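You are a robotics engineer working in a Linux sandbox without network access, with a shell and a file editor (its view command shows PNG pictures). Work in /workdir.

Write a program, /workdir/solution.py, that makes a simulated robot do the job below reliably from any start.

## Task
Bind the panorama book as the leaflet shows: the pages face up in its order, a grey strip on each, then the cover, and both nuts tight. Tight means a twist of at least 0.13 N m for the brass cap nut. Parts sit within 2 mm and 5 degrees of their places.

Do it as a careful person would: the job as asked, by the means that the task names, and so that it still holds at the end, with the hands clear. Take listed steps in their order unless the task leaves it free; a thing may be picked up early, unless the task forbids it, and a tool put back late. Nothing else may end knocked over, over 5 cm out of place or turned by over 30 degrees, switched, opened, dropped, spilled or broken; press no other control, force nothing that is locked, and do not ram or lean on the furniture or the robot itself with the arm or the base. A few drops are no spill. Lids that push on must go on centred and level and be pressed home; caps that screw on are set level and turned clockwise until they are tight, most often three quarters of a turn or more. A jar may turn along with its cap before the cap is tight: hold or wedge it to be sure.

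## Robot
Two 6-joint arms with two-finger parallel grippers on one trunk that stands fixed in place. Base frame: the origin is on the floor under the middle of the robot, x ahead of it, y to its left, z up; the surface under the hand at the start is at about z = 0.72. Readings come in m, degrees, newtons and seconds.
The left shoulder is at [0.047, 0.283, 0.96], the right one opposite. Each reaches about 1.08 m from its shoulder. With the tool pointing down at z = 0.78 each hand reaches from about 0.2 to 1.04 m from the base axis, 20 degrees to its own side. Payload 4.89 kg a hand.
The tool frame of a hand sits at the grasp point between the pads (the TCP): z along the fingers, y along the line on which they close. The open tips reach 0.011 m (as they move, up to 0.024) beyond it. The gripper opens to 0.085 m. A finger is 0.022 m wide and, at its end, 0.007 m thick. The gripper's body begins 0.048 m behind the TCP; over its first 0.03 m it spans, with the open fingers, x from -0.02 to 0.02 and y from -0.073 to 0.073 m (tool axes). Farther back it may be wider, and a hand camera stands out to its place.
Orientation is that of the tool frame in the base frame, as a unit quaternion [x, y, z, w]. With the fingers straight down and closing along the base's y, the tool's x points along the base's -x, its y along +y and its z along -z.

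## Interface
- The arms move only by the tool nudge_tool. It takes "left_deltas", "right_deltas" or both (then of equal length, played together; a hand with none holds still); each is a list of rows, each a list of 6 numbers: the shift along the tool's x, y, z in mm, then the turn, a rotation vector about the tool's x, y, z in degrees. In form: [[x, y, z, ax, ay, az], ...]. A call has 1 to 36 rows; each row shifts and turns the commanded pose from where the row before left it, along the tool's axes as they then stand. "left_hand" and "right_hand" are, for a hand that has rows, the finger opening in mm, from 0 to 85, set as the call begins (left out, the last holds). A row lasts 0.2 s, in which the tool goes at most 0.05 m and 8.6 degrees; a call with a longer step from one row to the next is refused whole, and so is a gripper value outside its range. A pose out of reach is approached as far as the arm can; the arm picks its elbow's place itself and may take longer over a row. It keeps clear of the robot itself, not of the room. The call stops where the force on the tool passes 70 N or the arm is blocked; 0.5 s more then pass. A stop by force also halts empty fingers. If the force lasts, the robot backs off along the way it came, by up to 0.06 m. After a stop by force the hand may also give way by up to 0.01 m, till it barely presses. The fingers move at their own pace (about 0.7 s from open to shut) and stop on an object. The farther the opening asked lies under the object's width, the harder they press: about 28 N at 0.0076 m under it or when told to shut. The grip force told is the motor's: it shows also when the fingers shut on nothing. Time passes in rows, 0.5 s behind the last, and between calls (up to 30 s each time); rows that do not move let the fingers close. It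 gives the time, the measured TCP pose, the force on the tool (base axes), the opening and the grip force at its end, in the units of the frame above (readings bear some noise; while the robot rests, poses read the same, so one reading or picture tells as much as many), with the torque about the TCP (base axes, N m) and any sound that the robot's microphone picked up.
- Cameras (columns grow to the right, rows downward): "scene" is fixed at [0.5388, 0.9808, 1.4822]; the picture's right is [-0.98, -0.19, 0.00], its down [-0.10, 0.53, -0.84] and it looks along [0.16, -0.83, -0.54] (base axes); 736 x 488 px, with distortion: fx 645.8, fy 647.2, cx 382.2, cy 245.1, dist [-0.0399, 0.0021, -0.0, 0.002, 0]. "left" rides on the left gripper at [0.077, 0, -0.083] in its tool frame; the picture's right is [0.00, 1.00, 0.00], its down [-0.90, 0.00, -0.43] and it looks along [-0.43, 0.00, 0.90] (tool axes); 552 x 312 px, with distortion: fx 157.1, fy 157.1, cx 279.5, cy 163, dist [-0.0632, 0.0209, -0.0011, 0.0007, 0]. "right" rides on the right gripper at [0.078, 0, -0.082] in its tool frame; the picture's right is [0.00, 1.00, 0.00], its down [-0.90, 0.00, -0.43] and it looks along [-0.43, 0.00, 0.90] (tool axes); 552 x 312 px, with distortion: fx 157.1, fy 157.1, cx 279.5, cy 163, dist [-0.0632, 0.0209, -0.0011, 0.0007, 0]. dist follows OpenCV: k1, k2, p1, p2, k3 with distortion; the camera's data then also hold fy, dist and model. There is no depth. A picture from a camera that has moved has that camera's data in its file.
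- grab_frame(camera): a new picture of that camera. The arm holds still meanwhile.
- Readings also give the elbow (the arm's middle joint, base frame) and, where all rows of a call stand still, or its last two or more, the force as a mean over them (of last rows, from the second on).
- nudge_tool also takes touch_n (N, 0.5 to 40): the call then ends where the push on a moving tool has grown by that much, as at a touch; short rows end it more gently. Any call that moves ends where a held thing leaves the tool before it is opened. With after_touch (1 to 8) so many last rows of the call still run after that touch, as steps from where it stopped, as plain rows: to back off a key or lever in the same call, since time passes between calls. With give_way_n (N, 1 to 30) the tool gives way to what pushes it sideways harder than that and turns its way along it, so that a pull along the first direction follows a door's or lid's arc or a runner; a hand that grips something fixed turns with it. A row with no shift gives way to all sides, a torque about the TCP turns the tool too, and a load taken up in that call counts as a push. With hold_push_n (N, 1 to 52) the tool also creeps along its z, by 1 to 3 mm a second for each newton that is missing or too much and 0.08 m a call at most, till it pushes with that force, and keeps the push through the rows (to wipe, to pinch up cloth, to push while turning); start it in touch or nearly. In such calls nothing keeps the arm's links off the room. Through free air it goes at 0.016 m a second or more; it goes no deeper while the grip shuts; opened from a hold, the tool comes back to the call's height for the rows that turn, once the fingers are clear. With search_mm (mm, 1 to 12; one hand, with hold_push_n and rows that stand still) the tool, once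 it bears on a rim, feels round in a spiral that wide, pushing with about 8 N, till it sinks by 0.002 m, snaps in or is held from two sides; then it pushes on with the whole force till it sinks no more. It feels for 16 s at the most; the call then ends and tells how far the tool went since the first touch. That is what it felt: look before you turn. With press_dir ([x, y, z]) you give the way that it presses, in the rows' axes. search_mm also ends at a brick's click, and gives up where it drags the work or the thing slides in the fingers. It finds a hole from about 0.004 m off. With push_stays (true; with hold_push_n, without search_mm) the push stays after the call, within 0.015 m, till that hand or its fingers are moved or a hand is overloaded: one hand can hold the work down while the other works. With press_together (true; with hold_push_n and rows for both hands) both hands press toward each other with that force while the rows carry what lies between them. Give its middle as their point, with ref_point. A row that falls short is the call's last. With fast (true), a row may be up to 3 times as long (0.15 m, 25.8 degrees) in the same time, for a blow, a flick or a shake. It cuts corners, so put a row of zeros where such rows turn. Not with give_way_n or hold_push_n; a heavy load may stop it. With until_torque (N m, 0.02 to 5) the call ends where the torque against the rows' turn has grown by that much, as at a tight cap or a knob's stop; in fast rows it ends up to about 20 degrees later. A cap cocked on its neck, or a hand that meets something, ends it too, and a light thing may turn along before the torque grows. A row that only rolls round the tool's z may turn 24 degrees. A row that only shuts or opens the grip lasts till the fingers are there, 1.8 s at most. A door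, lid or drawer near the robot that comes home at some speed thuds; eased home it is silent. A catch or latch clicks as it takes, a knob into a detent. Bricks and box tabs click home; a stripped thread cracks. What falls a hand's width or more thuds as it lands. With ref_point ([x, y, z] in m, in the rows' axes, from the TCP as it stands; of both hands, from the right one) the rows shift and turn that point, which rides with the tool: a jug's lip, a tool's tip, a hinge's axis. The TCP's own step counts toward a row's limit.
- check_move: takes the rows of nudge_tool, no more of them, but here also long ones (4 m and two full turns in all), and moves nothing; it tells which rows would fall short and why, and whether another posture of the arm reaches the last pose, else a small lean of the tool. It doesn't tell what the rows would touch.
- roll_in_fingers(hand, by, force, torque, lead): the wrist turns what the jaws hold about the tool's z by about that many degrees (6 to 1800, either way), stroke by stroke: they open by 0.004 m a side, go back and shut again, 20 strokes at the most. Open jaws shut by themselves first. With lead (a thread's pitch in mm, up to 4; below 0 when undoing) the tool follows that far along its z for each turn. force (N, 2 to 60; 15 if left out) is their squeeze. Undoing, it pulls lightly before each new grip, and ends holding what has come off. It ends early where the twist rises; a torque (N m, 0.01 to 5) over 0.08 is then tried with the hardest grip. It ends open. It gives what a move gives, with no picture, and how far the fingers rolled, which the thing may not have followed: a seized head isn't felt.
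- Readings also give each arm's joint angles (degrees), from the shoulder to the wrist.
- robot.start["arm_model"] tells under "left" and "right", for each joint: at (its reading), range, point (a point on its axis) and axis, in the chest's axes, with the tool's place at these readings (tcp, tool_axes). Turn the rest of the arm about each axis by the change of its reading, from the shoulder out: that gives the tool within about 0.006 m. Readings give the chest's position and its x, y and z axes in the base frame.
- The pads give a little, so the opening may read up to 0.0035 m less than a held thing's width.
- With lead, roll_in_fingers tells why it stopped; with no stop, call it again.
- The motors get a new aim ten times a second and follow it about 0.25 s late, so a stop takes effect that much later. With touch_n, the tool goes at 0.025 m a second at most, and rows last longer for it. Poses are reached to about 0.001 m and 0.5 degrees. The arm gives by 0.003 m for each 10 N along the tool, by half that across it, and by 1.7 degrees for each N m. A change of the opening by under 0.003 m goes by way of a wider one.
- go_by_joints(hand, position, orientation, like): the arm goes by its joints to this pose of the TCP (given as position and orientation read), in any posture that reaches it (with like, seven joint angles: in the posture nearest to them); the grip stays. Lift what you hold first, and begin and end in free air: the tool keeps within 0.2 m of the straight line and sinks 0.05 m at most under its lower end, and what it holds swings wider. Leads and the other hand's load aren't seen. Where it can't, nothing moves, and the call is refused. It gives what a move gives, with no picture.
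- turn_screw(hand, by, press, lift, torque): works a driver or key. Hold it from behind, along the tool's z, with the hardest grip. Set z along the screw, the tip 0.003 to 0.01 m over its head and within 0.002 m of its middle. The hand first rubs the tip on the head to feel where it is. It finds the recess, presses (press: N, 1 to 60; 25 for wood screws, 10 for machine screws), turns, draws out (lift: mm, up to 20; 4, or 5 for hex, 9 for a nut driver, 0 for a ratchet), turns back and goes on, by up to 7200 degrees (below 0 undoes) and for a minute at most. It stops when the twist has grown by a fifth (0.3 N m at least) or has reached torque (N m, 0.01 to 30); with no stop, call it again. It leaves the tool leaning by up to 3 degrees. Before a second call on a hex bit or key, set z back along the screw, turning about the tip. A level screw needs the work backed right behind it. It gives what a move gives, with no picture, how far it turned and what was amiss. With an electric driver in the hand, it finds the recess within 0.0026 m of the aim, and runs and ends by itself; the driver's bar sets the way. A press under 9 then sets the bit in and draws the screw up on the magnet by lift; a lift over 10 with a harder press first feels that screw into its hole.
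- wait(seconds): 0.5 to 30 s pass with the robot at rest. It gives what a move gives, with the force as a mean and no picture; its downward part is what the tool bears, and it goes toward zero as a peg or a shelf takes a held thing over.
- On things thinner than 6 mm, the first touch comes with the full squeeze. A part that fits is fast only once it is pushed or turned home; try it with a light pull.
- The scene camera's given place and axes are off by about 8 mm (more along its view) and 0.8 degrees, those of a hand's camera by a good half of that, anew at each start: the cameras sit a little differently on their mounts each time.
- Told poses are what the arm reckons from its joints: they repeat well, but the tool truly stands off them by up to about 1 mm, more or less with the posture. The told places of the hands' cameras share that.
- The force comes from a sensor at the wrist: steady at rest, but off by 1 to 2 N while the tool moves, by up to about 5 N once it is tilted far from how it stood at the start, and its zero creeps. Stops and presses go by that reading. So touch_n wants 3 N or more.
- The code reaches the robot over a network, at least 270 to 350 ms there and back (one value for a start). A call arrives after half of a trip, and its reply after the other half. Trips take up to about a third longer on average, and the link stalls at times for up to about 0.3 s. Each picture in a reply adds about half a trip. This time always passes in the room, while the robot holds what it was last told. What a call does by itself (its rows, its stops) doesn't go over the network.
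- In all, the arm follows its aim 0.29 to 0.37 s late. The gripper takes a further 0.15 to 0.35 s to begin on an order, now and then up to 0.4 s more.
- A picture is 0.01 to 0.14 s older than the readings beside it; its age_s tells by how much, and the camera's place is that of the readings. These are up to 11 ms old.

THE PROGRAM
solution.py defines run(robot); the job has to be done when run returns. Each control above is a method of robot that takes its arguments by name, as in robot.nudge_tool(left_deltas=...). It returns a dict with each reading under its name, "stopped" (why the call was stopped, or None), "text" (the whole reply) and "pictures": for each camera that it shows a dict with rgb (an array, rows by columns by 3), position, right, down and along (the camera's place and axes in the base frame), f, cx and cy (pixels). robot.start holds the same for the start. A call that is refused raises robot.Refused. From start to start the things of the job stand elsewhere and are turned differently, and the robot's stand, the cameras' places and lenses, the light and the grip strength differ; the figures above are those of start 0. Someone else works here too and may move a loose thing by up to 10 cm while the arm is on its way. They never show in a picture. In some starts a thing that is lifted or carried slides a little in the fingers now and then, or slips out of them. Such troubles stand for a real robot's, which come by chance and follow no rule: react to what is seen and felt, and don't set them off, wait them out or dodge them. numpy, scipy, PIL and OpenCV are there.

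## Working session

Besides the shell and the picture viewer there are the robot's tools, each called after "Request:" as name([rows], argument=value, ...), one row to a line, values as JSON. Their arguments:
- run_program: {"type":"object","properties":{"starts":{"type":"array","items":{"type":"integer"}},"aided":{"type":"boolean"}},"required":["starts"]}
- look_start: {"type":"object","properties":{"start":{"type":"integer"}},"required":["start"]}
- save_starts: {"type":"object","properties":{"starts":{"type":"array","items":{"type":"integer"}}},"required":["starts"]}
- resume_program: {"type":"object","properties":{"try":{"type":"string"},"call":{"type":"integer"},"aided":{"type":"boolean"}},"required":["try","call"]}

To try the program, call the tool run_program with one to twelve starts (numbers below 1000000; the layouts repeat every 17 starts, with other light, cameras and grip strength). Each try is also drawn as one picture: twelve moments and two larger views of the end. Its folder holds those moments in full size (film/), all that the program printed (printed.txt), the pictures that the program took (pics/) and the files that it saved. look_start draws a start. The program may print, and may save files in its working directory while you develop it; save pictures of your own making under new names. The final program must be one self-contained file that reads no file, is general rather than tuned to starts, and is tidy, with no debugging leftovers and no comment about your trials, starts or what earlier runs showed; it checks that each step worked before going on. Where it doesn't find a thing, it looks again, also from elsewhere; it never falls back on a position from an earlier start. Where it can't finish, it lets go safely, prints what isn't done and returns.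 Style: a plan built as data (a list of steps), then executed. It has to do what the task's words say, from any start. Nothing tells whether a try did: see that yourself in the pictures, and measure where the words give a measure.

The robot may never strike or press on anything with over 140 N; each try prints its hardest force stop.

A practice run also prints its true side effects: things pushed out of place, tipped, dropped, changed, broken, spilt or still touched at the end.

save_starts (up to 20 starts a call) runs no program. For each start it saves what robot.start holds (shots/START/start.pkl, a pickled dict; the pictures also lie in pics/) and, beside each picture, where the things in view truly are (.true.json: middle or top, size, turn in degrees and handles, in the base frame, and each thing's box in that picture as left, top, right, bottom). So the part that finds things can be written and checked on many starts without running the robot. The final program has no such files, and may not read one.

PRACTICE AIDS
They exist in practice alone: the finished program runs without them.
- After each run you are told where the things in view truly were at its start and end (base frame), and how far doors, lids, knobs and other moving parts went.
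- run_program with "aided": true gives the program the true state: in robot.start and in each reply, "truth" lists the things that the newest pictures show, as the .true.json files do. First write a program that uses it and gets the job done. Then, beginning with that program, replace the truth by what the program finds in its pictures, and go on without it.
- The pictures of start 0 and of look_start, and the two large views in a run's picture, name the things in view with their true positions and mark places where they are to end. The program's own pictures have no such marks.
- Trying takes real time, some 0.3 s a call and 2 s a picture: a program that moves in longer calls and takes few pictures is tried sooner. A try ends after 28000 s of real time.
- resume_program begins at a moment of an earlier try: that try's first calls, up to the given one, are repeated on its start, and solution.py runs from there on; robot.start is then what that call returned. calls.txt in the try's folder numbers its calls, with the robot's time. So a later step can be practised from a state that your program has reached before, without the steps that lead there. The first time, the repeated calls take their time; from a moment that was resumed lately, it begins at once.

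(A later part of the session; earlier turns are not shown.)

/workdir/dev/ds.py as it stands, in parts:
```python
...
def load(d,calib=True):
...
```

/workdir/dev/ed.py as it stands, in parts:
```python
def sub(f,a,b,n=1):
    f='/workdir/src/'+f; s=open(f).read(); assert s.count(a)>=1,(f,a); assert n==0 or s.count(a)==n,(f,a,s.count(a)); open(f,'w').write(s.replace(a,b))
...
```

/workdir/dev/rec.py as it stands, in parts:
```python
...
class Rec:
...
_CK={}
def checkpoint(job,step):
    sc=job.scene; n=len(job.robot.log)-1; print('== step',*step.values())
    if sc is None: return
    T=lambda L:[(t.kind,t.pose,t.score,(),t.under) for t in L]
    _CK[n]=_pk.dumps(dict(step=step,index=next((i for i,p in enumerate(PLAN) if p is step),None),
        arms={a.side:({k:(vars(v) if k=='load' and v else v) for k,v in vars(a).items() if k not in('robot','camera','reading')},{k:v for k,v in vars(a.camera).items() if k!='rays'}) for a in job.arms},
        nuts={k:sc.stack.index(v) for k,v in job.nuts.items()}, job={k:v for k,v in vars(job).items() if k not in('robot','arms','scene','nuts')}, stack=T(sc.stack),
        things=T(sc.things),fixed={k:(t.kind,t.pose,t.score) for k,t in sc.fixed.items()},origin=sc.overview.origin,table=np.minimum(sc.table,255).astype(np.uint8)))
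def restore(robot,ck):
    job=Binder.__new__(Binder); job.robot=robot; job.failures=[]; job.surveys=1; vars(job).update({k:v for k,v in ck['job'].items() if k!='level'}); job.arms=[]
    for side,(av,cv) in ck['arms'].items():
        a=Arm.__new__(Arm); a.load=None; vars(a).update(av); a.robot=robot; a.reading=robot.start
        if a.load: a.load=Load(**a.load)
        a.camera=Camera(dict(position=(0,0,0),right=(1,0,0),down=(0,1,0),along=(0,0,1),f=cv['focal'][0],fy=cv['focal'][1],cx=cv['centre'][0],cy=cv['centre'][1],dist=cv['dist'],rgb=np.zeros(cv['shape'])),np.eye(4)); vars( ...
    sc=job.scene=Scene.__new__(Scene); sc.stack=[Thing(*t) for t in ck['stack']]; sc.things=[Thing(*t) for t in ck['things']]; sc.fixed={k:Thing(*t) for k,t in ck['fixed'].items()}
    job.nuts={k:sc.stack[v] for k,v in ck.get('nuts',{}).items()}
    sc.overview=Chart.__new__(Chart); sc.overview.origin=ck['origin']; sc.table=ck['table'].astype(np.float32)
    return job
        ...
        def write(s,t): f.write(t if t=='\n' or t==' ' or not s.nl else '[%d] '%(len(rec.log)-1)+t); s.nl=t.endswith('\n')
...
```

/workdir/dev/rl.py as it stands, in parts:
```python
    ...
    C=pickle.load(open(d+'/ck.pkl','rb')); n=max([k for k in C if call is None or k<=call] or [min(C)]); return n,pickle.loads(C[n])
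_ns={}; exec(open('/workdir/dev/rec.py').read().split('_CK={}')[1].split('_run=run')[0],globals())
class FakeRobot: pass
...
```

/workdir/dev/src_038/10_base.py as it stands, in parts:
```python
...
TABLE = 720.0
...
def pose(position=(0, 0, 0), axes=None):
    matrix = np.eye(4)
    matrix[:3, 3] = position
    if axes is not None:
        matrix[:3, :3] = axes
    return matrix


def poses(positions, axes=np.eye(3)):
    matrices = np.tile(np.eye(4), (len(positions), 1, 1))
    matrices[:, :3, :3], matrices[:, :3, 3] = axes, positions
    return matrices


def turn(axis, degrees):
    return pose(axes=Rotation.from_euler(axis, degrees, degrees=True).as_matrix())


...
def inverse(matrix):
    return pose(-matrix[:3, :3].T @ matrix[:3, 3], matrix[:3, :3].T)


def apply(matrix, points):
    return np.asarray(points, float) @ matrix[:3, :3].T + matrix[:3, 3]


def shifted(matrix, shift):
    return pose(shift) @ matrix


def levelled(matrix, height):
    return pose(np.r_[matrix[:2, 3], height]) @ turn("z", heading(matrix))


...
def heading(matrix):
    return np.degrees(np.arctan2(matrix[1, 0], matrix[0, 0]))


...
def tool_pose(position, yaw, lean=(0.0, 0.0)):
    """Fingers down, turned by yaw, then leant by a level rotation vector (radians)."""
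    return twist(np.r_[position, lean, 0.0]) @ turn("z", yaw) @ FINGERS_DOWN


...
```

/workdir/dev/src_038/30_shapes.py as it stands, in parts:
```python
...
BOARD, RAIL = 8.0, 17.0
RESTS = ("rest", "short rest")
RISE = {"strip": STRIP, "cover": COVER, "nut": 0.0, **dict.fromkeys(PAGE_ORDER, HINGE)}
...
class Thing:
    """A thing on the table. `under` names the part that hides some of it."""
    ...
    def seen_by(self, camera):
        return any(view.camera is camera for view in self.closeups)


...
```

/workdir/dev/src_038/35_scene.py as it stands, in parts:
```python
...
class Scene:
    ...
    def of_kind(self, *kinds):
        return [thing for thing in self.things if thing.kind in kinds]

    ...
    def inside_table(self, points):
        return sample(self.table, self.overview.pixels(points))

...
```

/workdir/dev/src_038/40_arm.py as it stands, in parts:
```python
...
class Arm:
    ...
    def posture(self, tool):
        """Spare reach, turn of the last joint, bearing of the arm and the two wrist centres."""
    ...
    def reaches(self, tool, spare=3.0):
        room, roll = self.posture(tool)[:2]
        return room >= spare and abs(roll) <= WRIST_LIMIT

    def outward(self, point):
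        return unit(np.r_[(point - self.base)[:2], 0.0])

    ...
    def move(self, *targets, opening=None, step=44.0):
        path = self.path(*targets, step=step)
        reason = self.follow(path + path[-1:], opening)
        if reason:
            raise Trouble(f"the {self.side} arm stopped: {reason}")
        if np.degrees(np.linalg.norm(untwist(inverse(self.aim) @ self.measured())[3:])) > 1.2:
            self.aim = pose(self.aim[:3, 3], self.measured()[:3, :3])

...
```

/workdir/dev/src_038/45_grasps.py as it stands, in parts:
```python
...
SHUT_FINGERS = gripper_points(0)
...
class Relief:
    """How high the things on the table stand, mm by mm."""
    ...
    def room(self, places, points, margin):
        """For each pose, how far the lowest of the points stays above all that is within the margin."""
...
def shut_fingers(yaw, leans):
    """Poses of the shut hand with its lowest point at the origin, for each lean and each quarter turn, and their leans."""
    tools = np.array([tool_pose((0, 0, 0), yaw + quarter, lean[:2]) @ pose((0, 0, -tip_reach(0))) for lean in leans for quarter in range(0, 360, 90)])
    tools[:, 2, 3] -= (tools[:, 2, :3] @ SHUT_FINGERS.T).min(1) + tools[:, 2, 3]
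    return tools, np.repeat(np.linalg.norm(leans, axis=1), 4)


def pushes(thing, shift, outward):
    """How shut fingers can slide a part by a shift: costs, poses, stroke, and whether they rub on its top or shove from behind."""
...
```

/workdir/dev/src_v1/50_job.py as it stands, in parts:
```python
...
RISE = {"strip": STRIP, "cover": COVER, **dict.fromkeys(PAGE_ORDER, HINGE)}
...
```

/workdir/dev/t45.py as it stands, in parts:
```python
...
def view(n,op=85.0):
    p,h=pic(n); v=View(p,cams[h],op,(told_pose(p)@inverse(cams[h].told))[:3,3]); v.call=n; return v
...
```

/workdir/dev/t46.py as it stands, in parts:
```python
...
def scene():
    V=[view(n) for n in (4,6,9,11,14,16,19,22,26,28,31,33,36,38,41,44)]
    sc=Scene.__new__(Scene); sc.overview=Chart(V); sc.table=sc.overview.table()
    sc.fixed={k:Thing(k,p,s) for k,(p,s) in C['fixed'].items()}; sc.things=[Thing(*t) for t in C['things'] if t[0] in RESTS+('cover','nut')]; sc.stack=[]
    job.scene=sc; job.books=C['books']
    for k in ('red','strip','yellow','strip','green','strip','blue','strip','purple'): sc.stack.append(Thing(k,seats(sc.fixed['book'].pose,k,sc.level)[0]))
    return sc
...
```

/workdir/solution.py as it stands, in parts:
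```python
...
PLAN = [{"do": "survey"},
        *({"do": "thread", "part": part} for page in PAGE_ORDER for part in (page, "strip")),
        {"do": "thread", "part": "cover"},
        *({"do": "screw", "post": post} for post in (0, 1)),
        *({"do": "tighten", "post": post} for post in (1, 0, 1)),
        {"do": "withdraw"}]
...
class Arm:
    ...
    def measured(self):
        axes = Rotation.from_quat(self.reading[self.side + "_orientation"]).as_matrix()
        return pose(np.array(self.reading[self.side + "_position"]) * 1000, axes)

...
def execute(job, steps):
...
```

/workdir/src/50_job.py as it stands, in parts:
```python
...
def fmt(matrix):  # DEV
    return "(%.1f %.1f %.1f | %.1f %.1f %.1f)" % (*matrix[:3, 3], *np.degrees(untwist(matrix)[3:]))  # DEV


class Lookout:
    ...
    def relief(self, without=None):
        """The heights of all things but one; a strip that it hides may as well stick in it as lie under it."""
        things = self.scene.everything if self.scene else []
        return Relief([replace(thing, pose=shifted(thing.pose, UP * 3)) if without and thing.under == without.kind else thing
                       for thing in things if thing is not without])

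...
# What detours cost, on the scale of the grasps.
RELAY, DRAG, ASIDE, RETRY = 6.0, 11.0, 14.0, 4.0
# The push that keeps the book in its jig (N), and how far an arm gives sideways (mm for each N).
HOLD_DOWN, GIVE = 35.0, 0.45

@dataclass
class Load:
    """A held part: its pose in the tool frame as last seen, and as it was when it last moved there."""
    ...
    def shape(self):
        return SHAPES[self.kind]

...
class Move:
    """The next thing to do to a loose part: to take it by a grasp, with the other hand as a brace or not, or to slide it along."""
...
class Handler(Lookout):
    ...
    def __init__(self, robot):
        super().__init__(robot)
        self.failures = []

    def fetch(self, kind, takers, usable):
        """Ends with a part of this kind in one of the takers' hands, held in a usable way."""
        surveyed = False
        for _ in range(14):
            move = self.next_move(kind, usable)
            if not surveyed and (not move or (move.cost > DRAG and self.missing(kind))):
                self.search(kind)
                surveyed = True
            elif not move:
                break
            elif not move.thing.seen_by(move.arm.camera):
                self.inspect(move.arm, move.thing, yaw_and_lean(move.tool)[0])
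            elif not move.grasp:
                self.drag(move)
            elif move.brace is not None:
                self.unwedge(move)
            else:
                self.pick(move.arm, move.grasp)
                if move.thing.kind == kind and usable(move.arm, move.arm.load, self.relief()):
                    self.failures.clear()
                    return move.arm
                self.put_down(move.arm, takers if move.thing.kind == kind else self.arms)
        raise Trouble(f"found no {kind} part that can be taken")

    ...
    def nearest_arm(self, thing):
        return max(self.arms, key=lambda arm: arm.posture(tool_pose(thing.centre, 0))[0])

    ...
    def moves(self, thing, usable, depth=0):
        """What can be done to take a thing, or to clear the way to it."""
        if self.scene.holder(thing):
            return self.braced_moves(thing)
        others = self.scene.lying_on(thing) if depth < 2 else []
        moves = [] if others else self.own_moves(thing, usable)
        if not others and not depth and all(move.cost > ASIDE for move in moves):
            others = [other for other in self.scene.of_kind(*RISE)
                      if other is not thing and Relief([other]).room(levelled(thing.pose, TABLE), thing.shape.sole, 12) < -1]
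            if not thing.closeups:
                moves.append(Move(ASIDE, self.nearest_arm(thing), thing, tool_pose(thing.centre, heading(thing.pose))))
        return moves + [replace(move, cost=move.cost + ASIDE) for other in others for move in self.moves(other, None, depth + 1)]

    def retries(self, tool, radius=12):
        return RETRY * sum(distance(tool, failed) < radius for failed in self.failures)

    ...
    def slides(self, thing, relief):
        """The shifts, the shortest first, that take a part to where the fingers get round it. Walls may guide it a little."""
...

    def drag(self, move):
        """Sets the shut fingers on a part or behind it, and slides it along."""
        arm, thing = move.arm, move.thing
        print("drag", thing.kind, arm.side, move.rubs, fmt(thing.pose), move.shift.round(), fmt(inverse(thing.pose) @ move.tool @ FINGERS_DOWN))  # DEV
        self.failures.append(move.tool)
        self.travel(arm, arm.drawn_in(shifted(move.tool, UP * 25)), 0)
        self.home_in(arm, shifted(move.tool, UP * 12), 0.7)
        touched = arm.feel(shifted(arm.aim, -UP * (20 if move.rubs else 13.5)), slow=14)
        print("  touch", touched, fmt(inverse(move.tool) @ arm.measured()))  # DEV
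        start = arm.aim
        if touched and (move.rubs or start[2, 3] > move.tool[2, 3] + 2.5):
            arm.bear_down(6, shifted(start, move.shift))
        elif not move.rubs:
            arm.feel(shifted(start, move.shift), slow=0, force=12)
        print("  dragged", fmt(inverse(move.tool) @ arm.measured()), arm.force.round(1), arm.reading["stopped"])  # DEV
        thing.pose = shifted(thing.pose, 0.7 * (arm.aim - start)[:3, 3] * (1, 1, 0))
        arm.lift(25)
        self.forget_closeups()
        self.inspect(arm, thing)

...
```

```bash
cd /workdir; for d in runs/019_start40 runs/027_start57 runs/030_start57 runs/036_start74 runs/037_start91; do echo "== $d"; grep -E "pick strip|drag |dragged|TROUBLE|  touch (True|False)|step thread (red|yellow|green|blue|purple|cover)|Stop|bound" $d/out.txt | cut -c1-175 | head -44; done
```

```text
== runs/019_start40
[51] == step thread red
[115] pick strip right (706.1 -148.2 736.6 | -1.4 0.0 0.4) 0.79 cost 0.0 w 16/26 False (-0.0 -0.0 22.8 | 0.0 -0.0 -0.0)
[142] == step thread yellow
[176] pick strip left (867.4 112.0 724.3 | 2.8 -13.5 164.9) 0.93 cost 0.3 w 16/26 True (1.8 -0.0 24.8 | -12.6 -0.0 179.6)
[215] == step thread green
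[270] pick strip left (660.3 144.3 735.3 | -9.6 2.8 40.2) 0.84 cost 0.3 w 16/26 True (1.6 0.0 25.6 | 0.0 -8.0 -0.0)
[291] TROUBLE the left arm stopped: fell short
[302] pick strip right (706.6 -50.3 736.7 | 0.6 0.1 0.3) 0.80 cost 0.0 w 16/26 False (0.0 -0.0 22.8 | 0.0 -0.0 0.0)
[323] == step thread blue
[387] drag strip right (621.8 -101.1 720.0 | 0.0 0.0 90.9) [-20.  -0.   0.] (0.0 3.0 27.5 | 0.0 -0.0 0.0)
[392]   touch True (-1.4 -0.4 0.4 | -0.2 -0.0 0.1)
[393]   dragged (-1.0 18.5 0.7 | 0.3 -0.2 0.1) [3.1 0.  6.5] None
[398] pick strip right (608.3 -101.2 720.0 | 0.0 0.0 91.4) 0.85 cost 0.8 w 16/22 True (5.0 0.0 24.3 | 0.0 -0.0 0.0)
[406] TROUBLE the fingers missed the strip part
[411] pick strip right (608.4 -100.9 720.0 | 0.0 0.0 91.3) 0.85 cost 0.9 w 16/22 True (-10.0 0.0 24.3 | -0.0 -0.0 0.0)
[419] TROUBLE the fingers missed the strip part
[424] pick strip right (608.4 -101.1 720.0 | 0.0 0.0 91.4) 0.84 cost 1.2 w 16/22 True (20.0 -0.0 24.3 | -0.0 -0.0 0.0)
[432] TROUBLE the fingers missed the strip part
[437] pick strip right (609.9 -100.9 720.0 | 0.0 0.0 91.3) 0.85 cost 3.1 w 16/19 True (-25.0 -0.0 24.3 | 0.0 -0.0 0.0)
[447] TROUBLE the fingers missed the strip part
[452] pick strip right (610.3 -101.0 720.0 | 0.0 0.0 91.3) 0.84 cost 3.7 w 16/19 True (33.4 -0.0 25.6 | 0.0 8.0 0.0)
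[482] == step thread purple
[542] TROUBLE found no strip part that can be taken
[598] TROUBLE found no strip part that can be taken
[632] TROUBLE found no strip part that can be taken
[666] TROUBLE found no strip part that can be taken
[718] TROUBLE found no strip part that can be taken
[752] TROUBLE found no strip part that can be taken
[786] TROUBLE found no strip part that can be taken
[838] TROUBLE found no strip part that can be taken
[840] Stopped: found no strip part that can be taken. Not done: thread strip; thread cover; screw 0; screw 1; tighten 0; withdraw
== runs/027_start57
[51] == step thread red
[118] pick strip right (706.1 -146.0 737.1 | -3.5 0.1 0.5) 0.82 cost 0.0 w 16/26 False (0.0 -0.0 22.8 | 0.0 -0.0 -0.0)
[139] == step thread yellow
[154] TROUBLE the right arm stopped: stopped in row 1 (right hand): the held thing left the tool; the commanded pose is now the measured one
[191] pick strip left (866.8 112.3 723.8 | 2.9 -11.9 165.1) 0.91 cost 0.3 w 16/26 True (1.7 -0.0 25.2 | -12.6 -0.0 179.6)
[212] == step thread green
[245] pick strip left (659.5 144.5 735.0 | -8.5 3.4 40.2) 0.89 cost 0.7 w 16/26 True (1.6 0.0 26.0 | 0.0 -8.0 -0.0)
[266] == step thread blue
[300] drag strip right (621.4 -98.9 720.0 | 0.0 0.0 91.0) [-20.  -0.   0.] (0.0 3.0 27.5 | 0.0 -0.0 0.0)
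[305]   touch True (0.6 0.7 -0.1 | -0.1 0.2 0.0)
[306]   dragged (0.7 19.5 0.2 | 0.2 0.1 0.0) [2.9 0.  6.5] None
[311] pick strip right (608.6 -99.0 720.0 | 0.0 0.0 90.7) 0.87 cost 0.9 w 16/22 True (-10.0 0.0 24.3 | 0.0 -0.0 0.0)
[318] TROUBLE the fingers missed the strip part
[323] pick strip right (608.8 -99.0 720.0 | 0.0 0.0 90.5) 0.88 cost 0.9 w 16/22 True (10.0 0.0 24.3 | 0.0 -0.0 0.0)
[330] TROUBLE the fingers missed the strip part
[335] pick strip right (609.4 -99.1 720.0 | 0.0 0.0 90.2) 0.88 cost 3.1 w 16/19 True (-25.0 0.0 24.3 | -0.0 -0.0 0.0)
[360] == step thread purple
[427] pick strip right (780.6 -54.9 726.8 | 46.1 46.4 81.6) 0.57 cost 6.0 w 4/11 True (-0.0 25.5 1.8 | -90.0 -0.0 0.0)
[438] TROUBLE the fingers came down on something
[443] pick strip right (780.5 -54.9 726.5 | 44.7 44.7 82.3) 0.59 cost 6.5 w 4/11 True (20.0 25.8 1.8 | -90.0 -0.0 0.0)
[445] TROUBLE the strip part has moved
[450] pick strip right (780.7 -54.7 727.2 | 45.2 45.8 81.8) 0.55 cost 6.2 w 4/11 True (-20.0 25.0 1.8 | -90.0 -0.0 0.0)
[457] TROUBLE the fingers came down on something
[462] pick strip right (780.9 -55.0 726.7 | 43.4 43.8 82.6) 0.61 cost 6.5 w 4/11 True (20.0 25.8 1.7 | -90.0 -0.0 0.0)
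[464] TROUBLE the strip part has moved
[469] pick strip right (780.8 -54.9 726.8 | 43.5 43.8 82.6) 0.59 cost 6.4 w 4/11 True (20.0 25.6 1.8 | -90.0 -0.0 0.0)
[471] TROUBLE the strip part has moved
[476] pick strip right (780.6 -55.1 726.1 | 43.1 42.9 82.9) 0.59 cost 6.6 w 4/11 True (20.0 26.3 1.7 | -90.0 -0.0 0.0)
[478] TROUBLE the strip part has moved
[483] pick strip right (780.8 -54.8 726.7 | 43.7 44.1 82.5) 0.60 cost 6.5 w 4/11 True (20.0 25.8 1.7 | -90.0 -0.0 0.0)
[490] TROUBLE the fingers came down on something
[495] pick strip right (781.4 -54.8 726.4 | 39.0 39.1 84.1) 0.68 cost 7.9 w 4/11 True (40.0 26.5 1.8 | -90.0 -0.0 0.0)
[508] TROUBLE the fingers came down on something
[513] pick strip right (781.5 -54.9 725.8 | 37.8 37.7 84.6) 0.69 cost 8.2 w 4/11 True (-40.0 27.5 1.7 | -90.0 -0.0 0.0)
[520] TROUBLE the fingers came down on something
[525] pick strip right (781.8 -54.8 726.2 | 37.1 37.3 84.8) 0.71 cost 6.5 w 4/11 True (0.0 27.0 1.7 | -90.0 -0.0 0.0)
[534] TROUBLE the fingers came down on something
[536] Stopped: the fingers came down on something. Not done: thread strip; thread cover; screw 0; screw 1; tighten 1; tighten 0; tighten 1; withdraw
== runs/030_start57
[51] == step thread red
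[114] pick strip right (705.8 -146.0 736.3 | -2.8 -0.2 0.5) 0.84 cost 0.0 w 16/26 False (0.0 -0.0 22.8 | 0.0 -0.0 -0.0)
[139] == step thread yellow
[171] pick strip left (866.6 112.1 723.8 | 2.9 -11.2 165.2) 0.92 cost 0.2 w 16/26 True (-3.3 -0.0 25.0 | -12.6 -0.0 179.6)
[200] == step thread green
[240] pick strip left (659.5 144.3 734.9 | -9.0 3.1 40.2) 0.89 cost 0.8 w 16/26 True (1.6 0.0 26.1 | 0.0 -8.0 -0.0)
[265] == step thread blue
[339] drag strip right True (621.5 -99.0 720.0 | 0.0 0.0 91.0) [-22.  21.   0.] (-0.0 4.0 27.5 | -0.0 -0.0 -0.0)
[344]   touch True (0.8 1.3 0.0 | -0.1 0.1 0.1)
[345]   dragged (-20.2 23.0 1.9 | -0.2 -0.2 0.0) [ 0.3 -1.1  0. ] None
[350] pick strip right (611.4 -88.4 720.0 | 0.0 0.0 91.0) 0.89 cost 6.0 w 16/18 True (-0.0 -0.0 24.3 | 0.0 -0.0 0.0)
[361] TROUBLE the fingers missed the strip part
[370] drag strip right True (612.4 -88.6 720.0 | 0.0 0.0 90.7) [-28.  16.   0.] (20.0 0.0 27.5 | 0.0 -0.0 0.0)
[375]   touch True (0.4 0.9 -0.1 | 0.1 -0.1 0.1)
[376]   dragged (-14.9 27.0 0.2 | -0.0 0.2 0.1) [ 3.5 -1.8  6.1] None
[381] pick strip right (593.3 -77.9 720.0 | 0.0 0.0 91.8) 0.89 cost 0.0 w 16/26 True (-0.0 0.0 24.3 | -0.0 -0.0 0.0)
[408] == step thread purple
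[445] pick strip right (780.5 -55.0 727.2 | 46.2 46.7 81.5) 0.56 cost 8.3 w 4/14 True (30.0 26.1 1.8 | -90.0 -0.0 0.0)
[454] TROUBLE the fingers missed the strip part
[492] TROUBLE found no strip part that can be taken
[526] TROUBLE found no strip part that can be taken
[560] TROUBLE found no strip part that can be taken
[599] TROUBLE found no strip part that can be taken
[633] TROUBLE found no strip part that can be taken
[634] Stopped: found no strip part that can be taken. Not done: thread strip; thread cover; screw 0; screw 1; tighten 1; tighten 0; tighten 1; withdraw
== runs/036_start74
[51] == step thread red
[84] pick strip right (706.5 -148.1 737.0 | 0.0 0.0 0.5) 0.79 cost 0.0 w 16/26 False (-0.0 0.0 22.8 | -0.0 -0.0 0.0)
[107] == step thread yellow
[144] pick strip left (659.9 144.1 735.4 | -9.4 2.9 40.3) 0.92 cost 0.3 w 16/26 True (1.7 0.0 25.5 | -0.0 -8.0 -0.0)
[166] == step thread green
[195] pick strip left (867.0 111.8 724.2 | 2.6 -12.8 165.1) 0.95 cost 0.3 w 16/26 True (1.8 -0.0 24.7 | -12.6 -0.0 179.6)
[212] TROUBLE the left arm stopped: fell short
[224] pick strip right (706.0 -50.4 737.0 | 0.0 0.0 1.0) 0.80 cost 0.0 w 16/26 False (-0.0 0.0 22.8 | 0.0 -0.0 0.0)
[247] == step thread blue
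[318] drag strip right True (622.2 -100.6 720.0 | 0.0 0.0 91.0) [-25.  14.   0.] (0.0 4.0 27.5 | -0.0 -0.0 -0.0)
[323]   touch True (-0.0 1.2 0.4 | -0.2 -0.0 0.4)
[324]   dragged (-15.0 25.8 3.1 | -0.2 -0.0 0.4) [-0.3  0.2  0.4] None
[329] pick strip right (609.0 -91.8 720.0 | 0.0 0.0 91.2) 0.84 cost 2.5 w 16/19 True (-0.0 0.0 24.3 | -0.0 -0.0 0.0)
[362] == step thread purple
[427] drag strip right False (784.4 -57.6 731.7 | -101.6 -102.2 40.7) [ 4. 97.  0.] (-81.5 -19.8 -16.5 | 99.3 96.8 -49.5)
[434]   touch False (0.8 0.6 1.9 | -0.1 -0.1 0.2)
[435]   dragged (-4.4 97.2 10.0 | -0.1 -0.1 0.2) [ 0.1 -0.3 -0.5] None
[444] drag strip right False (788.4 -41.8 721.5 | 17.6 18.3 89.0) [   1. -101.    0.] (83.8 12.2 22.1 | -38.9 -0.4 0.0)
[449]   touch True (-0.5 0.5 -2.0 | 0.1 0.1 0.1)
[450]   dragged (100.9 1.1 -2.7 | -0.4 0.1 -0.0) [0.3 1.  0.1] None
[459] drag strip right True (788.9 -42.2 720.0 | 0.0 0.0 90.4) [ -1. 128.   0.] (-4.4 4.7 30.1 | -21.4 -10.9 0.0)
[464]   touch True (-0.5 1.8 0.9 | -0.1 0.2 -0.1)
[466]   dragged (-123.6 9.0 27.0 | -0.0 0.1 -0.0) [ 0.5 -4.   5.5] None
[471] pick strip right (799.0 37.0 720.0 | 0.0 0.0 84.2) 0.77 cost 1.6 w 16/26 True (40.0 -0.0 24.3 | -0.0 -0.0 0.0)
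[496] == step thread cover
[703] The book is bound.
== runs/037_start91
[51] == step thread red
[89] pick strip right (705.1 -146.5 737.0 | 0.0 0.0 0.4) 0.82 cost 0.0 w 16/26 False (-0.0 -0.0 22.8 | 0.0 -0.0 0.0)
[112] == step thread yellow
[125] TROUBLE the right arm stopped: stopped in row 13 (right hand): the held thing left the tool; the commanded pose is now the measured one
[130] drag yellow right False (844.5 -61.5 765.1 | 33.5 -33.4 -85.4) [ -1. -26.   0.] (-84.0 16.3 17.6 | -33.5 33.4 85.4)
[135]   touch False (-1.0 -1.1 2.1 | -0.2 0.1 -0.4)
[136]   dragged (0.1 -27.4 2.2 | -0.2 0.1 -0.4) [ 0.  -0.2  0.4] None
[148] TROUBLE the fingers missed the yellow part
[186] pick strip left (660.2 143.7 735.7 | -9.6 2.7 40.4) 0.92 cost 0.2 w 16/26 True (1.7 -0.0 25.2 | -0.0 -8.0 0.0)
[209] == step thread green
[253] pick strip left (867.3 111.5 724.4 | 2.6 -12.8 165.1) 0.94 cost 0.3 w 16/26 True (1.8 -0.0 24.5 | -12.6 0.0 179.6)
[274] == step thread blue
[355] drag strip right True (620.7 -99.3 720.0 | 0.0 0.0 90.9) [-21.  21.   0.] (-0.0 4.0 27.5 | 0.0 -0.0 0.0)
[360]   touch True (0.8 -0.5 0.6 | -0.6 0.1 0.2)
[361]   dragged (-20.3 21.3 1.1 | -0.4 0.2 0.2) [-0.2 -3.3  6.2] None
[366] pick strip right (607.4 -85.8 720.0 | 0.0 0.0 90.9) 0.85 cost 0.8 w 16/22 True (-0.0 0.0 24.3 | -0.0 -0.0 0.0)
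[389] == step thread purple
[403] TROUBLE the left arm stopped: stopped in row 9 (left hand): the held thing left the tool; the commanded pose is now the measured one
[443] drag strip right False (783.0 -56.3 730.4 | -102.3 -103.2 39.5) [ 4. 97.  0.] (-79.9 -16.1 -17.8 | 102.7 102.8 -39.3)
[448]   touch False (-0.8 -1.3 1.7 | 0.1 0.3 0.1)
[449]   dragged (-5.1 96.1 1.9 | 0.1 0.3 0.1) [-0.4 -0.5  1. ] None
[458] drag strip right True (787.8 -39.5 720.0 | 0.0 0.0 90.5) [  6. 128.   0.] (15.5 4.7 30.1 | -21.4 -10.9 0.0)
[463]   touch True (1.1 0.6 1.7 | -0.3 -0.1 0.2)
[465]   dragged (-123.2 1.1 27.3 | -0.2 -0.0 0.2) [-1.2 -3.7  5.9] None
[470] pick strip right (795.8 56.3 720.0 | 0.0 0.0 91.0) 0.78 cost 0.6 w 16/26 True (25.0 -0.0 24.3 | -0.0 -0.0 0.0)
[495] == step thread cover
[716] The book is bound.
```

```bash
cd /workdir/dev; cat > t50.py <<'E'
from t46 import *
sc=scene(); sc.things=[Thing(*t) for t in pickle.load(open('cache/s108b.pkl','rb')) if t[2]>0.43]; t=sc.of_kind('strip')[0]
if __name__=='__main__':
  rel=job.relief(t)
  print(rel.maps[0][760-400:820-400,800-50].round()-720)
  for z,y0,name in ((723.5,-40,'rub'),(720,-138,'shove')):
   for yaw in (90,):
    for lean in (0,8,16,20,24,28,32,36,40):
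      row=[]
      for x in range(790,802):
        tools,_=shut_fingers(yaw,[np.radians(lean)*np.array([0,-1,0.])]); T=shifted(tools[:1],(x,y0,z))
        ways=poses(np.linspace((0,0,0),(0,97,0),16))@T[:,None]; row.append(round(float(rel.room(ways,SHUT_FINGERS,0).min()),1))
      print(name,yaw,lean,row)
  for arm in job.arms:
   for shift in list(job.slides(t,rel))[:1]:
    R=[]
    for costs,tools,stroke,rubs in pushes(t,shift,arm.outward(t.centre)):
        ways=poses(np.linspace(0*stroke,stroke,16))@tools[:,None]; room=rel.room(ways,SHUT_FINGERS,0).min(1)
        k=np.argmax(room); R.append((rubs,round(float(room[k]),1),fmt(tools[k]@pose((0,0,24))),k,arm.reaches(tools[k],6)))
    print(arm.side,shift)
    for r in sorted(R,key=lambda r:-r[1])[:3]: print('  ',r)
E
time python3 t50.py
```

```text
[ 8.  8.  8.  8.  8. 17. 17. 17. 17. 17. 17. 17. 17. 17.  8.  8.  8.  8.  8.  8.  8.  8.  8.  8.  8.  8.  8.  8.  8.  0.  0.  0.  0.  0.  0.  0.  0.  0.  0.  0.  0.  0.  0.  0. 20. 20. 20.
 20. 20. 20. 20. 47. 47. 47. 47. 47. 47. 47. 47. 47.]
rub 90 0 [-9.1, -21.6, -21.6, -21.6, -21.6, -22.1, -22.1, -26.6, -26.6, -31.6, -31.6, -35.6]
rub 90 8 [-4.5, -4.5, -4.5, -6.4, -18.0, -18.0, -19.9, -24.1, -24.1, -24.4, -24.4, -29.1]
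rub 90 16 [-4.5, -4.5, -4.5, -4.5, -4.5, -4.5, -13.6, -22.1, -22.1, -22.8, -22.8, -22.8]
rub 90 20 [-4.5, -4.5, -4.5, -4.5, -4.5, -4.5, -4.5, -21.2, -21.2, -22.0, -22.0, -22.0]
rub 90 24 [-4.5, -4.5, -4.5, -4.5, -4.5, -4.5, -4.5, -20.3, -20.3, -20.3, -21.2, -21.2]
rub 90 28 [-5.1, -4.5, -4.5, -4.5, -4.5, -4.5, -1.6, -1.6, -19.3, -19.3, -20.5, -20.5]
rub 90 32 [-5.8, -4.5, -4.5, -4.5, -4.5, -4.5, -1.8, -1.8, -18.5, -18.5, -19.7, -19.7]
rub 90 36 [-6.5, -6.5, -4.5, -4.5, -4.5, -4.5, -3.2, -3.2, -17.6, -17.6, -19.1, -19.1]
rub 90 40 [-7.3, -7.3, -4.7, -4.7, -4.9, -4.9, -4.9, -4.9, -16.9, -16.9, -18.4, -18.4]
shove 90 0 [-12.6, -25.1, -25.1, -25.1, -25.1, -25.6, -25.6, -30.1, -30.1, -35.1, -35.1, -39.1]
shove 90 8 [-8.0, -8.0, -8.0, -9.9, -21.5, -21.5, -23.4, -27.6, -27.6, -27.9, -27.9, -32.6]
shove 90 16 [-8.0, -8.0, -8.0, -8.0, -8.0, -8.0, -17.1, -25.6, -25.6, -26.3, -26.3, -26.3]
shove 90 20 [-8.0, -8.0, -8.0, -8.0, -8.0, -8.0, -4.7, -24.7, -24.7, -25.5, -25.5, -25.5]
shove 90 24 [-8.0, -8.0, -8.0, -8.0, -8.0, -8.0, -4.9, -23.8, -23.8, -23.8, -24.7, -24.7]
shove 90 28 [-8.0, -8.0, -8.0, -8.0, -8.0, -5.1, -5.1, -5.1, -22.8, -22.8, -24.0, -24.0]
shove 90 32 [-8.0, -8.0, -8.0, -8.0, -8.0, -5.3, -5.3, -5.3, -22.0, -22.0, -23.2, -23.2]
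shove 90 36 [-10.0, -8.0, -8.0, -8.0, -8.0, -6.7, -6.7, -6.7, -21.1, -21.1, -22.6, -22.6]
shove 90 40 [-10.8, -8.2, -8.2, -8.4, -8.4, -8.4, -8.4, -8.4, -20.4, -20.4, -21.9, -21.9]
right [ 0.42 65.    0.  ]
   (True, -4.5, '(792.4 -57.7 726.6 | -116.1 116.8 -7.4)', np.int64(8), np.True_)
   (True, -4.5, '(792.3 -77.7 726.6 | -116.1 116.8 -7.4)', np.int64(8), np.True_)
   (True, -4.5, '(792.5 -37.7 726.6 | -116.1 116.8 -7.4)', np.int64(8), np.True_)
left [ 0.42 65.    0.  ]
   (True, -4.5, '(792.4 -57.7 726.8 | -123.3 124.1 -24.0)', np.int64(8), np.True_)
   (True, -4.5, '(792.3 -77.7 726.8 | -123.3 124.1 -24.0)', np.int64(8), np.True_)
   (True, -4.5, '(792.5 -37.7 726.8 | -123.3 124.1 -24.0)', np.int64(8), np.True_)
real	0m2.638s
user	0m2.658s
sys	0m0.163s
```

```bash
cd /workdir/dev; cat > /tmp/e1.py <<'E'
from ed import sub
F='/workdir/src/50_job.py'
sub(F,'''RELAY, DRAG, ASIDE, RETRY = 6.0, 11.0, 14.0, 4.0
''','''RELAY, DRAG, ASIDE, WIDEN, RETRY = 6.0, 11.0, 14.0, 15.0, 4.0
# The one stroke by which a rest may be moved; it leaves the rest well within its place.
REST_STROKE = 32.0
''')
sub(F,'''        self.failures = []

    def fetch''','''        self.failures, self.rests_moved = [], 0.0

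    def fetch''')
sub(F,'''            elif not move.thing.seen_by(move.arm.camera):
''','''            elif move.thing.kind not in RESTS and not move.thing.seen_by(move.arm.camera):
''')
sub(F,'''            others = [other for other in self.scene.of_kind(*RISE)
                      if other is not thing and Relief([other]).room(levelled(thing.pose, TABLE), thing.shape.sole, 12) < -1]
            if not thing.closeups:
                moves.append(Move(ASIDE, self.nearest_arm(thing), thing, tool_pose(thing.centre, heading(thing.pose))))
''','''            others = [other for other in self.scene.of_kind(*RISE) if other is not thing and crowds(other, thing, 12)]
            if not thing.closeups:
                moves.append(Move(ASIDE, self.nearest_arm(thing), thing, tool_pose(thing.centre, heading(thing.pose))))
            elif self.rests_moved < REST_STROKE / 3 and crowds(self.scene.fixed["book"], thing, 22):
                moves += [move for rest in self.scene.of_kind(*RESTS) if crowds(rest, thing, 15) for move in self.widenings(rest, thing)]
''')
sub(F,'''    def drag(self, move):
        """Sets the shut fingers on a part or behind it, and slides it along."""
''','''    def widenings(self, rest, thing):
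        """The ways to draw a rest, by its far rail, away from a part that lies in the gap between it and the book."""
        across, relief = apply(inverse(rest.pose), thing.centre)[0], self.relief(rest)
        stroke = -np.sign(across) * REST_STROKE * rest.pose[:3, 0]
        end, keel = shifted(rest.pose, stroke), 0.95 * rest.shape.sole
        if abs(across) < 70 or self.scene.inside_table(apply(end, keel)[None]).min() < 2:
            return
        hindrances = [other for other in self.scene.everything if other not in (rest, thing) and Relief([other]).room(end, keel, 0) < -1]
        if all(other.kind in RISE for other in hindrances):
            tools = shifted(shut_fingers(heading(rest.pose), np.zeros((1, 3)))[0], apply(rest.pose, (-38 * np.sign(across), 0, BOARD)))
            for arm, tool in itertools.product(self.arms, tools):
                way = poses(np.linspace(0 * stroke, stroke, 8)) @ tool
                if relief.room(way, SHUT_FINGERS, 2).min() > 0 and arm.reaches(way[0], 6) and arm.reaches(way[-1], 6):
                    awkward = abs(arm.posture(tool)[1]) / 360 + 0.5 * (not thing.seen_by(arm.camera))
                    yield Move(WIDEN + ASIDE * len(hindrances) + awkward + self.retries(tool), arm, rest, tool, shift=stroke)

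    def drag(self, move):
        """Sets the shut fingers on a thing or behind it, and slides it along."""
''')
sub(F,'''        thing.pose = shifted(thing.pose, 0.7 * (arm.aim - start)[:3, 3] * (1, 1, 0))
''','''        stroke = (arm.aim - start)[:3, 3] * (1, 1, 0)
        thing.pose = shifted(thing.pose, 0.7 * stroke)
        if thing.kind in RESTS:
            self.rests_moved += np.linalg.norm(stroke)
''')
sub('/workdir/src/45_grasps.py','''@dataclass
class Span:''','''def crowds(other, thing, margin):
    """Whether the other thing stands within the margin of the ground that a thing lies over."""
    return Relief([other]).room(levelled(thing.pose, TABLE), thing.shape.sole, margin) < -1


@dataclass
class Span:''')
sub('/workdir/dev/rec.py','job.failures=[]; job.surveys=1;','job.failures=[]; job.rests_moved=0.0; job.surveys=1;')
E
PYTHONPATH=. python3 /tmp/e1.py; grep -n "def shifted" -A8 ../src/10_base.py
cat > t51.py <<'E'
from t50 import *
def rep(t):
    for m in sorted(job.moves(t,job.way_in),key=lambda m:m.cost)[:5]: print('  ',m.thing.kind,round(m.cost,1),m.arm.side,m.grasp is not None,m.rubs,m.shift,fmt(m.tool))
t.closeups=(view(653),); t0=time.time(); rep(t); print(time.time()-t0)
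rest=sc.of_kind('short rest')[0]; rest.pose=shifted(rest.pose,(-26,0,0)); job.rests_moved=32; print('after'); rep(t)
sc=scene(); job.rests_moved=0
for p in (pose((779.9,-54.7,725.0),Rotation.from_rotvec(np.radians((40.0,40.6,83.6))).as_matrix()),pose((788,-40,720))@turn('z',90.4)):
    sc.things=[o for o in sc.things if o.kind!='strip']; t=Thing('strip',p,0.55,(view(653),)); sc.things.append(t); print(fmt(p)); rep(t)
rest=sc.of_kind('short rest')[0]; rest.pose=shifted(rest.pose,(-26,0,0)); job.rests_moved=32
for x in (774,778,782,788): t.pose=pose((x,-50,720))@turn('z',90.4); t.score=0.8; print(x); rep(t)
E
time python3 t51.py
```

```text
70:def shifted(matrix, shift):
71-    return pose(shift) @ matrix
72-
73-
74-def levelled(matrix, height):
75-    return pose(np.r_[matrix[:2, 3], height]) @ turn("z", heading(matrix))
76-
77-
78-def distance(first, second):
0.9788637161254883
after
   strip 12.5 right False False [-3.25 70.93  0.  ] (780.4 -142.4 743.4 | -103.1 103.8 -35.8)
   strip 13.6 left False False [-3.25 70.93  0.  ] (780.4 -142.4 743.4 | -103.1 103.8 -35.8)
(779.9 -54.7 725.0 | 40.0 40.6 83.6)
   strip 12.9 right False False [  4.89 -81.85   0.  ] (785.9 25.7 750.9 | 177.4 0.6 -24.9)
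   strip 24.4 left False True [  6.85 151.85   0.  ] (780.2 -54.7 754.3 | -127.7 126.8 0.0)
   strip 40.7 right True False None (781.3 -64.6 753.1 | 127.6 -126.7 0.2)
   strip 41.8 left True False None (781.3 -64.6 753.1 | 127.6 -126.7 0.2)
(788.0 -40.0 720.0 | 0.0 0.0 90.4)
   strip 17.0 right False False [-0.57 82.    0.  ] (786.7 -123.0 746.7 | -0.6 165.5 10.7)
   strip 18.0 left False False [-0.57 82.    0.  ] (787.0 -116.4 746.7 | 170.2 0.6 20.2)
774
   strip 1.3 right True False None (774.0 -50.0 744.3 | -127.7 126.8 0.0)
   strip 2.7 left True False None (773.9 -41.6 745.6 | 123.6 -122.7 8.6)
778
   strip 1.3 right True False None (778.0 -50.0 744.3 | -127.7 126.8 0.0)
   strip 2.7 left True False None (778.0 -53.4 745.6 | -123.6 122.7 8.6)
782
   strip 8.3 right True False None (779.9 -50.0 745.6 | -125.1 124.3 -5.4)
   strip 9.4 left True False None (779.9 -50.0 745.6 | -125.1 124.3 -5.4)
788
   strip 11.4 right False False [  3.08 -51.91   0.  ] (784.1 29.8 745.3 | -179.1 -0.6 -12.5)
   strip 12.5 left False False [  3.08 -51.91   0.  ] (784.1 29.8 745.3 | -179.1 -0.6 -12.5)Traceback (most recent call last):
  File "/tmp/e1.py", line 3, in <module>
    sub(F,'''RELAY, DRAG, ASIDE, RETRY = 6.0, 11.0, 14.0, 4.0
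    ~~~^^^^^^^^^^^^^^^^^^^^^^^^^^^^^^^^^^^^^^^^^^^^^^^^^^^^^^
    ''','''RELAY, DRAG, ASIDE, WIDEN, RETRY = 6.0, 11.0, 14.0, 15.0, 4.0
    ^^^^^^^^^^^^^^^^^^^^^^^^^^^^^^^^^^^^^^^^^^^^^^^^^^^^^^^^^^^^^^^^^^^^
    # The one stroke by which a rest may be moved; it leaves the rest well within its place.
    ^^^^^^^^^^^^^^^^^^^^^^^^^^^^^^^^^^^^^^^^^^^^^^^^^^^^^^^^^^^^^^^^^^^^^^^^^^^^^^^^^^^^^^^^
    REST_STROKE = 32.0
    ^^^^^^^^^^^^^^^^^^
    ''')
    ^^^^
  File "/workdir/dev/ed.py", line 2, in sub
    f='/workdir/src/'+f; s=open(f).read(); assert s.count(a)>=1,(f,a); assert n==0 or s.count(a)==n,(f,a,s.count(a)); open(f,'w').write(s.replace(a,b))
                           ~~~~^^^
FileNotFoundError: [Errno 2] No such file or directory: '/workdir/src//workdir/src/50_job.py'

real	0m8.689s
user	0m9.715s
sys	0m0.236s
```

```bash
cd /workdir/dev; sed -i "s#'/workdir/src/#'#; s#'/workdir/dev/rec.py'#'../dev/rec.py'#" /tmp/e1.py; PYTHONPATH=. python3 /tmp/e1.py && python3 t51.py | head -24; diff -r src_038 ../src | grep -c '^[<>]'
```

```text
   short rest 15.1 right False False [-32.     0.43  -0.  ] (674.7 -70.1 752.0 | 1.2 180.0 -0.0)
   short rest 15.2 right False False [-32.     0.43  -0.  ] (674.7 -70.1 752.0 | -126.4 128.1 0.0)
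   short rest 15.3 right False False [-32.     0.43  -0.  ] (674.7 -70.1 752.0 | 128.1 126.4 -0.0)
   short rest 15.4 right False False [-32.     0.43  -0.  ] (674.7 -70.1 752.0 | -180.0 1.2 0.0)
   short rest 15.6 left False False [-32.     0.43  -0.  ] (674.7 -70.1 752.0 | 1.2 180.0 -0.0)
1.2968640327453613
after
   strip 12.5 right False False [-3.25 70.93  0.  ] (780.4 -142.4 743.4 | -103.1 103.8 -35.8)
   strip 13.6 left False False [-3.25 70.93  0.  ] (780.4 -142.4 743.4 | -103.1 103.8 -35.8)
(779.9 -54.7 725.0 | 40.0 40.6 83.6)
   strip 12.9 right False False [  4.89 -81.85   0.  ] (785.9 25.7 750.9 | 177.4 0.6 -24.9)
   strip 24.4 left False True [  6.85 151.85   0.  ] (780.2 -54.7 754.3 | -127.7 126.8 0.0)
   strip 40.7 right True False None (781.3 -64.6 753.1 | 127.6 -126.7 0.2)
   strip 41.8 left True False None (781.3 -64.6 753.1 | 127.6 -126.7 0.2)
(788.0 -40.0 720.0 | 0.0 0.0 90.4)
   short rest 15.1 right False False [-32.    -0.46  -0.  ] (665.8 -52.6 752.0 | -1.3 180.0 0.0)
   short rest 15.2 right False False [-32.    -0.46  -0.  ] (665.8 -52.6 752.0 | -128.2 126.4 0.0)
   short rest 15.3 right False False [-32.    -0.46  -0.  ] (665.8 -52.6 752.0 | 126.4 128.2 -0.0)
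   short rest 15.4 right False False [-32.    -0.46  -0.  ] (665.8 -52.6 752.0 | 180.0 1.3 -0.0)
   short rest 15.6 left False False [-32.    -0.46  -0.  ] (665.8 -52.6 752.0 | -1.3 180.0 0.0)
774
   strip 1.3 right True False None (774.0 -50.0 744.3 | -127.7 126.8 0.0)
   strip 2.7 left True False None (773.9 -41.6 745.6 | 123.6 -122.7 8.6)
778
41
```

```bash
cd /workdir/dev; cat > t52.py <<'E'
from t50 import *
import base64,zlib
src=open('rec.py').read(); _pk=pickle; _CK={}
exec(src.split('_CK={}')[1].split('_run=run')[0])
job.robot.log=[0]; job.surveys=1
idx=[i for i,p in enumerate(PLAN) if p.get('part')=='strip'][-1]; checkpoint(job,PLAN[idx])
open('x108.py','w').write('''
import base64,zlib,pickle
def run(robot):
    CK=pickle.loads(zlib.decompress(base64.b64decode(%r))); job=restore(robot,CK)
    for a in job.arms: a.aim=a.measured(); a.load=None
    execute(job,PLAN[CK["index"]:][:1])
'''%base64.b64encode(zlib.compress(_CK[0])))
print(idx,PLAN[idx-1:idx+2])
E
python3 t52.py; cd ..; python3 dev/mk.py x108.py; ls -la solution.py; sed -n 590,596p runs/038_start108/calls.txt
```

```text
== step thread strip
10 [{'do': 'thread', 'part': 'purple'}, {'do': 'thread', 'part': 'strip'}, {'do': 'thread', 'part': 'cover'}]
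-rw-r--r-- 1 agent agent 134542 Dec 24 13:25 solution.py
590 1291.2 s grab_frame
591 1295.2 s nudge_tool
592 1303.5 s nudge_tool
593 1305.3 s nudge_tool
594 1307.8 s nudge_tool
595 1308.1 s grab_frame
596 1310.6 s nudge_tool
```

Request:
resume_program(try="038_start108", call=594, aided=true)

```text
start 108: the program ran to its end; ended at 1419 s after 53 calls; force stops 0; side effects: none; picture: runs/040_start108/film.png
truly, at the start (base frame, m): red album page middle [0.867, 0.28, 0.734], turned -92.0 degrees; spacer strip middle [0.66, 0.144, 0.738], turned -140.0 degrees; yellow album page middle [0.733, -0.282, 0.74], turned -91.0 degrees; spacer strip middle [0.867, 0.111, 0.726], turned -14.0 degrees; green album page middle [0.693, 0.272, 0.735], turned 180.0 degrees; spacer strip middle [0.621, -0.1, 0.722], turned 91.0 degrees; blue album page middle [0.809, -0.332, 0.739], turned -90.0 degrees; spacer strip middle [0.781, -0.056, 0.728], turned 91.0 degrees; purple album page middle [0.66, 0.029, 0.739], turned 176.0 degrees; spacer strip middle [0.705, -0.147, 0.739], turned 1.0 degrees; front album cover middle [0.623, -0.264, 0.739], turned -65.0 degrees; brass cap nut middle [0.933, 0.053, 0.726], turned -52.0 degrees; brass cap nut middle [0.902, -0.003, 0.726], turned 28.0 degrees; cover rest middle [0.733, -0.282, 0.728], turned -91.0 degrees; page rest middle [0.737, 0.199, 0.728], turned -85.0 degrees; strip rest middle [0.704, -0.053, 0.728], turned 1.0 degrees
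truly, at the end (base frame, m): red album page middle [0.839, -0.05, 0.744], turned -90.0 degrees; spacer strip middle [0.859, -0.051, 0.75], turned 90.0 degrees; yellow album page middle [0.839, -0.05, 0.749], turned -90.0 degrees; spacer strip middle [0.859, -0.051, 0.756], turned 90.0 degrees; green album page middle [0.84, -0.05, 0.755], turned -90.0 degrees; spacer strip middle [0.86, -0.051, 0.761], turned 90.0 degrees; blue album page middle [0.84, -0.05, 0.76], turned -90.0 degrees; spacer strip middle [0.859, -0.05, 0.767], turned 90.0 degrees; purple album page middle [0.84, -0.05, 0.766], turned -90.0 degrees; spacer strip middle [0.859, -0.051, 0.745], turned 90.0 degrees; front album cover middle [0.623, -0.264, 0.739], turned -65.0 degrees; brass cap nut middle [0.933, 0.053, 0.726], turned -52.0 degrees; brass cap nut middle [0.902, -0.003, 0.726], turned 28.0 degrees; back album cover middle [0.84, -0.051, 0.757], turned -90.0 degrees; strip rest middle [0.685, -0.072, 0.728], turned -1.0 degrees; cover rest middle [0.733, -0.282, 0.728], turned -91.0 degrees
  seated 12.9 (-0.2 -0.1 -13.2 | 0.1 -0.1 0.1) [0.4 0.2 0.8]
[53]   seat [ 1.  90.9  0.6] 0.81
[53]   seat [0.9 0.9 0.6] 0.81
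[53] The book is bound.
 real 99 cpu 12
```

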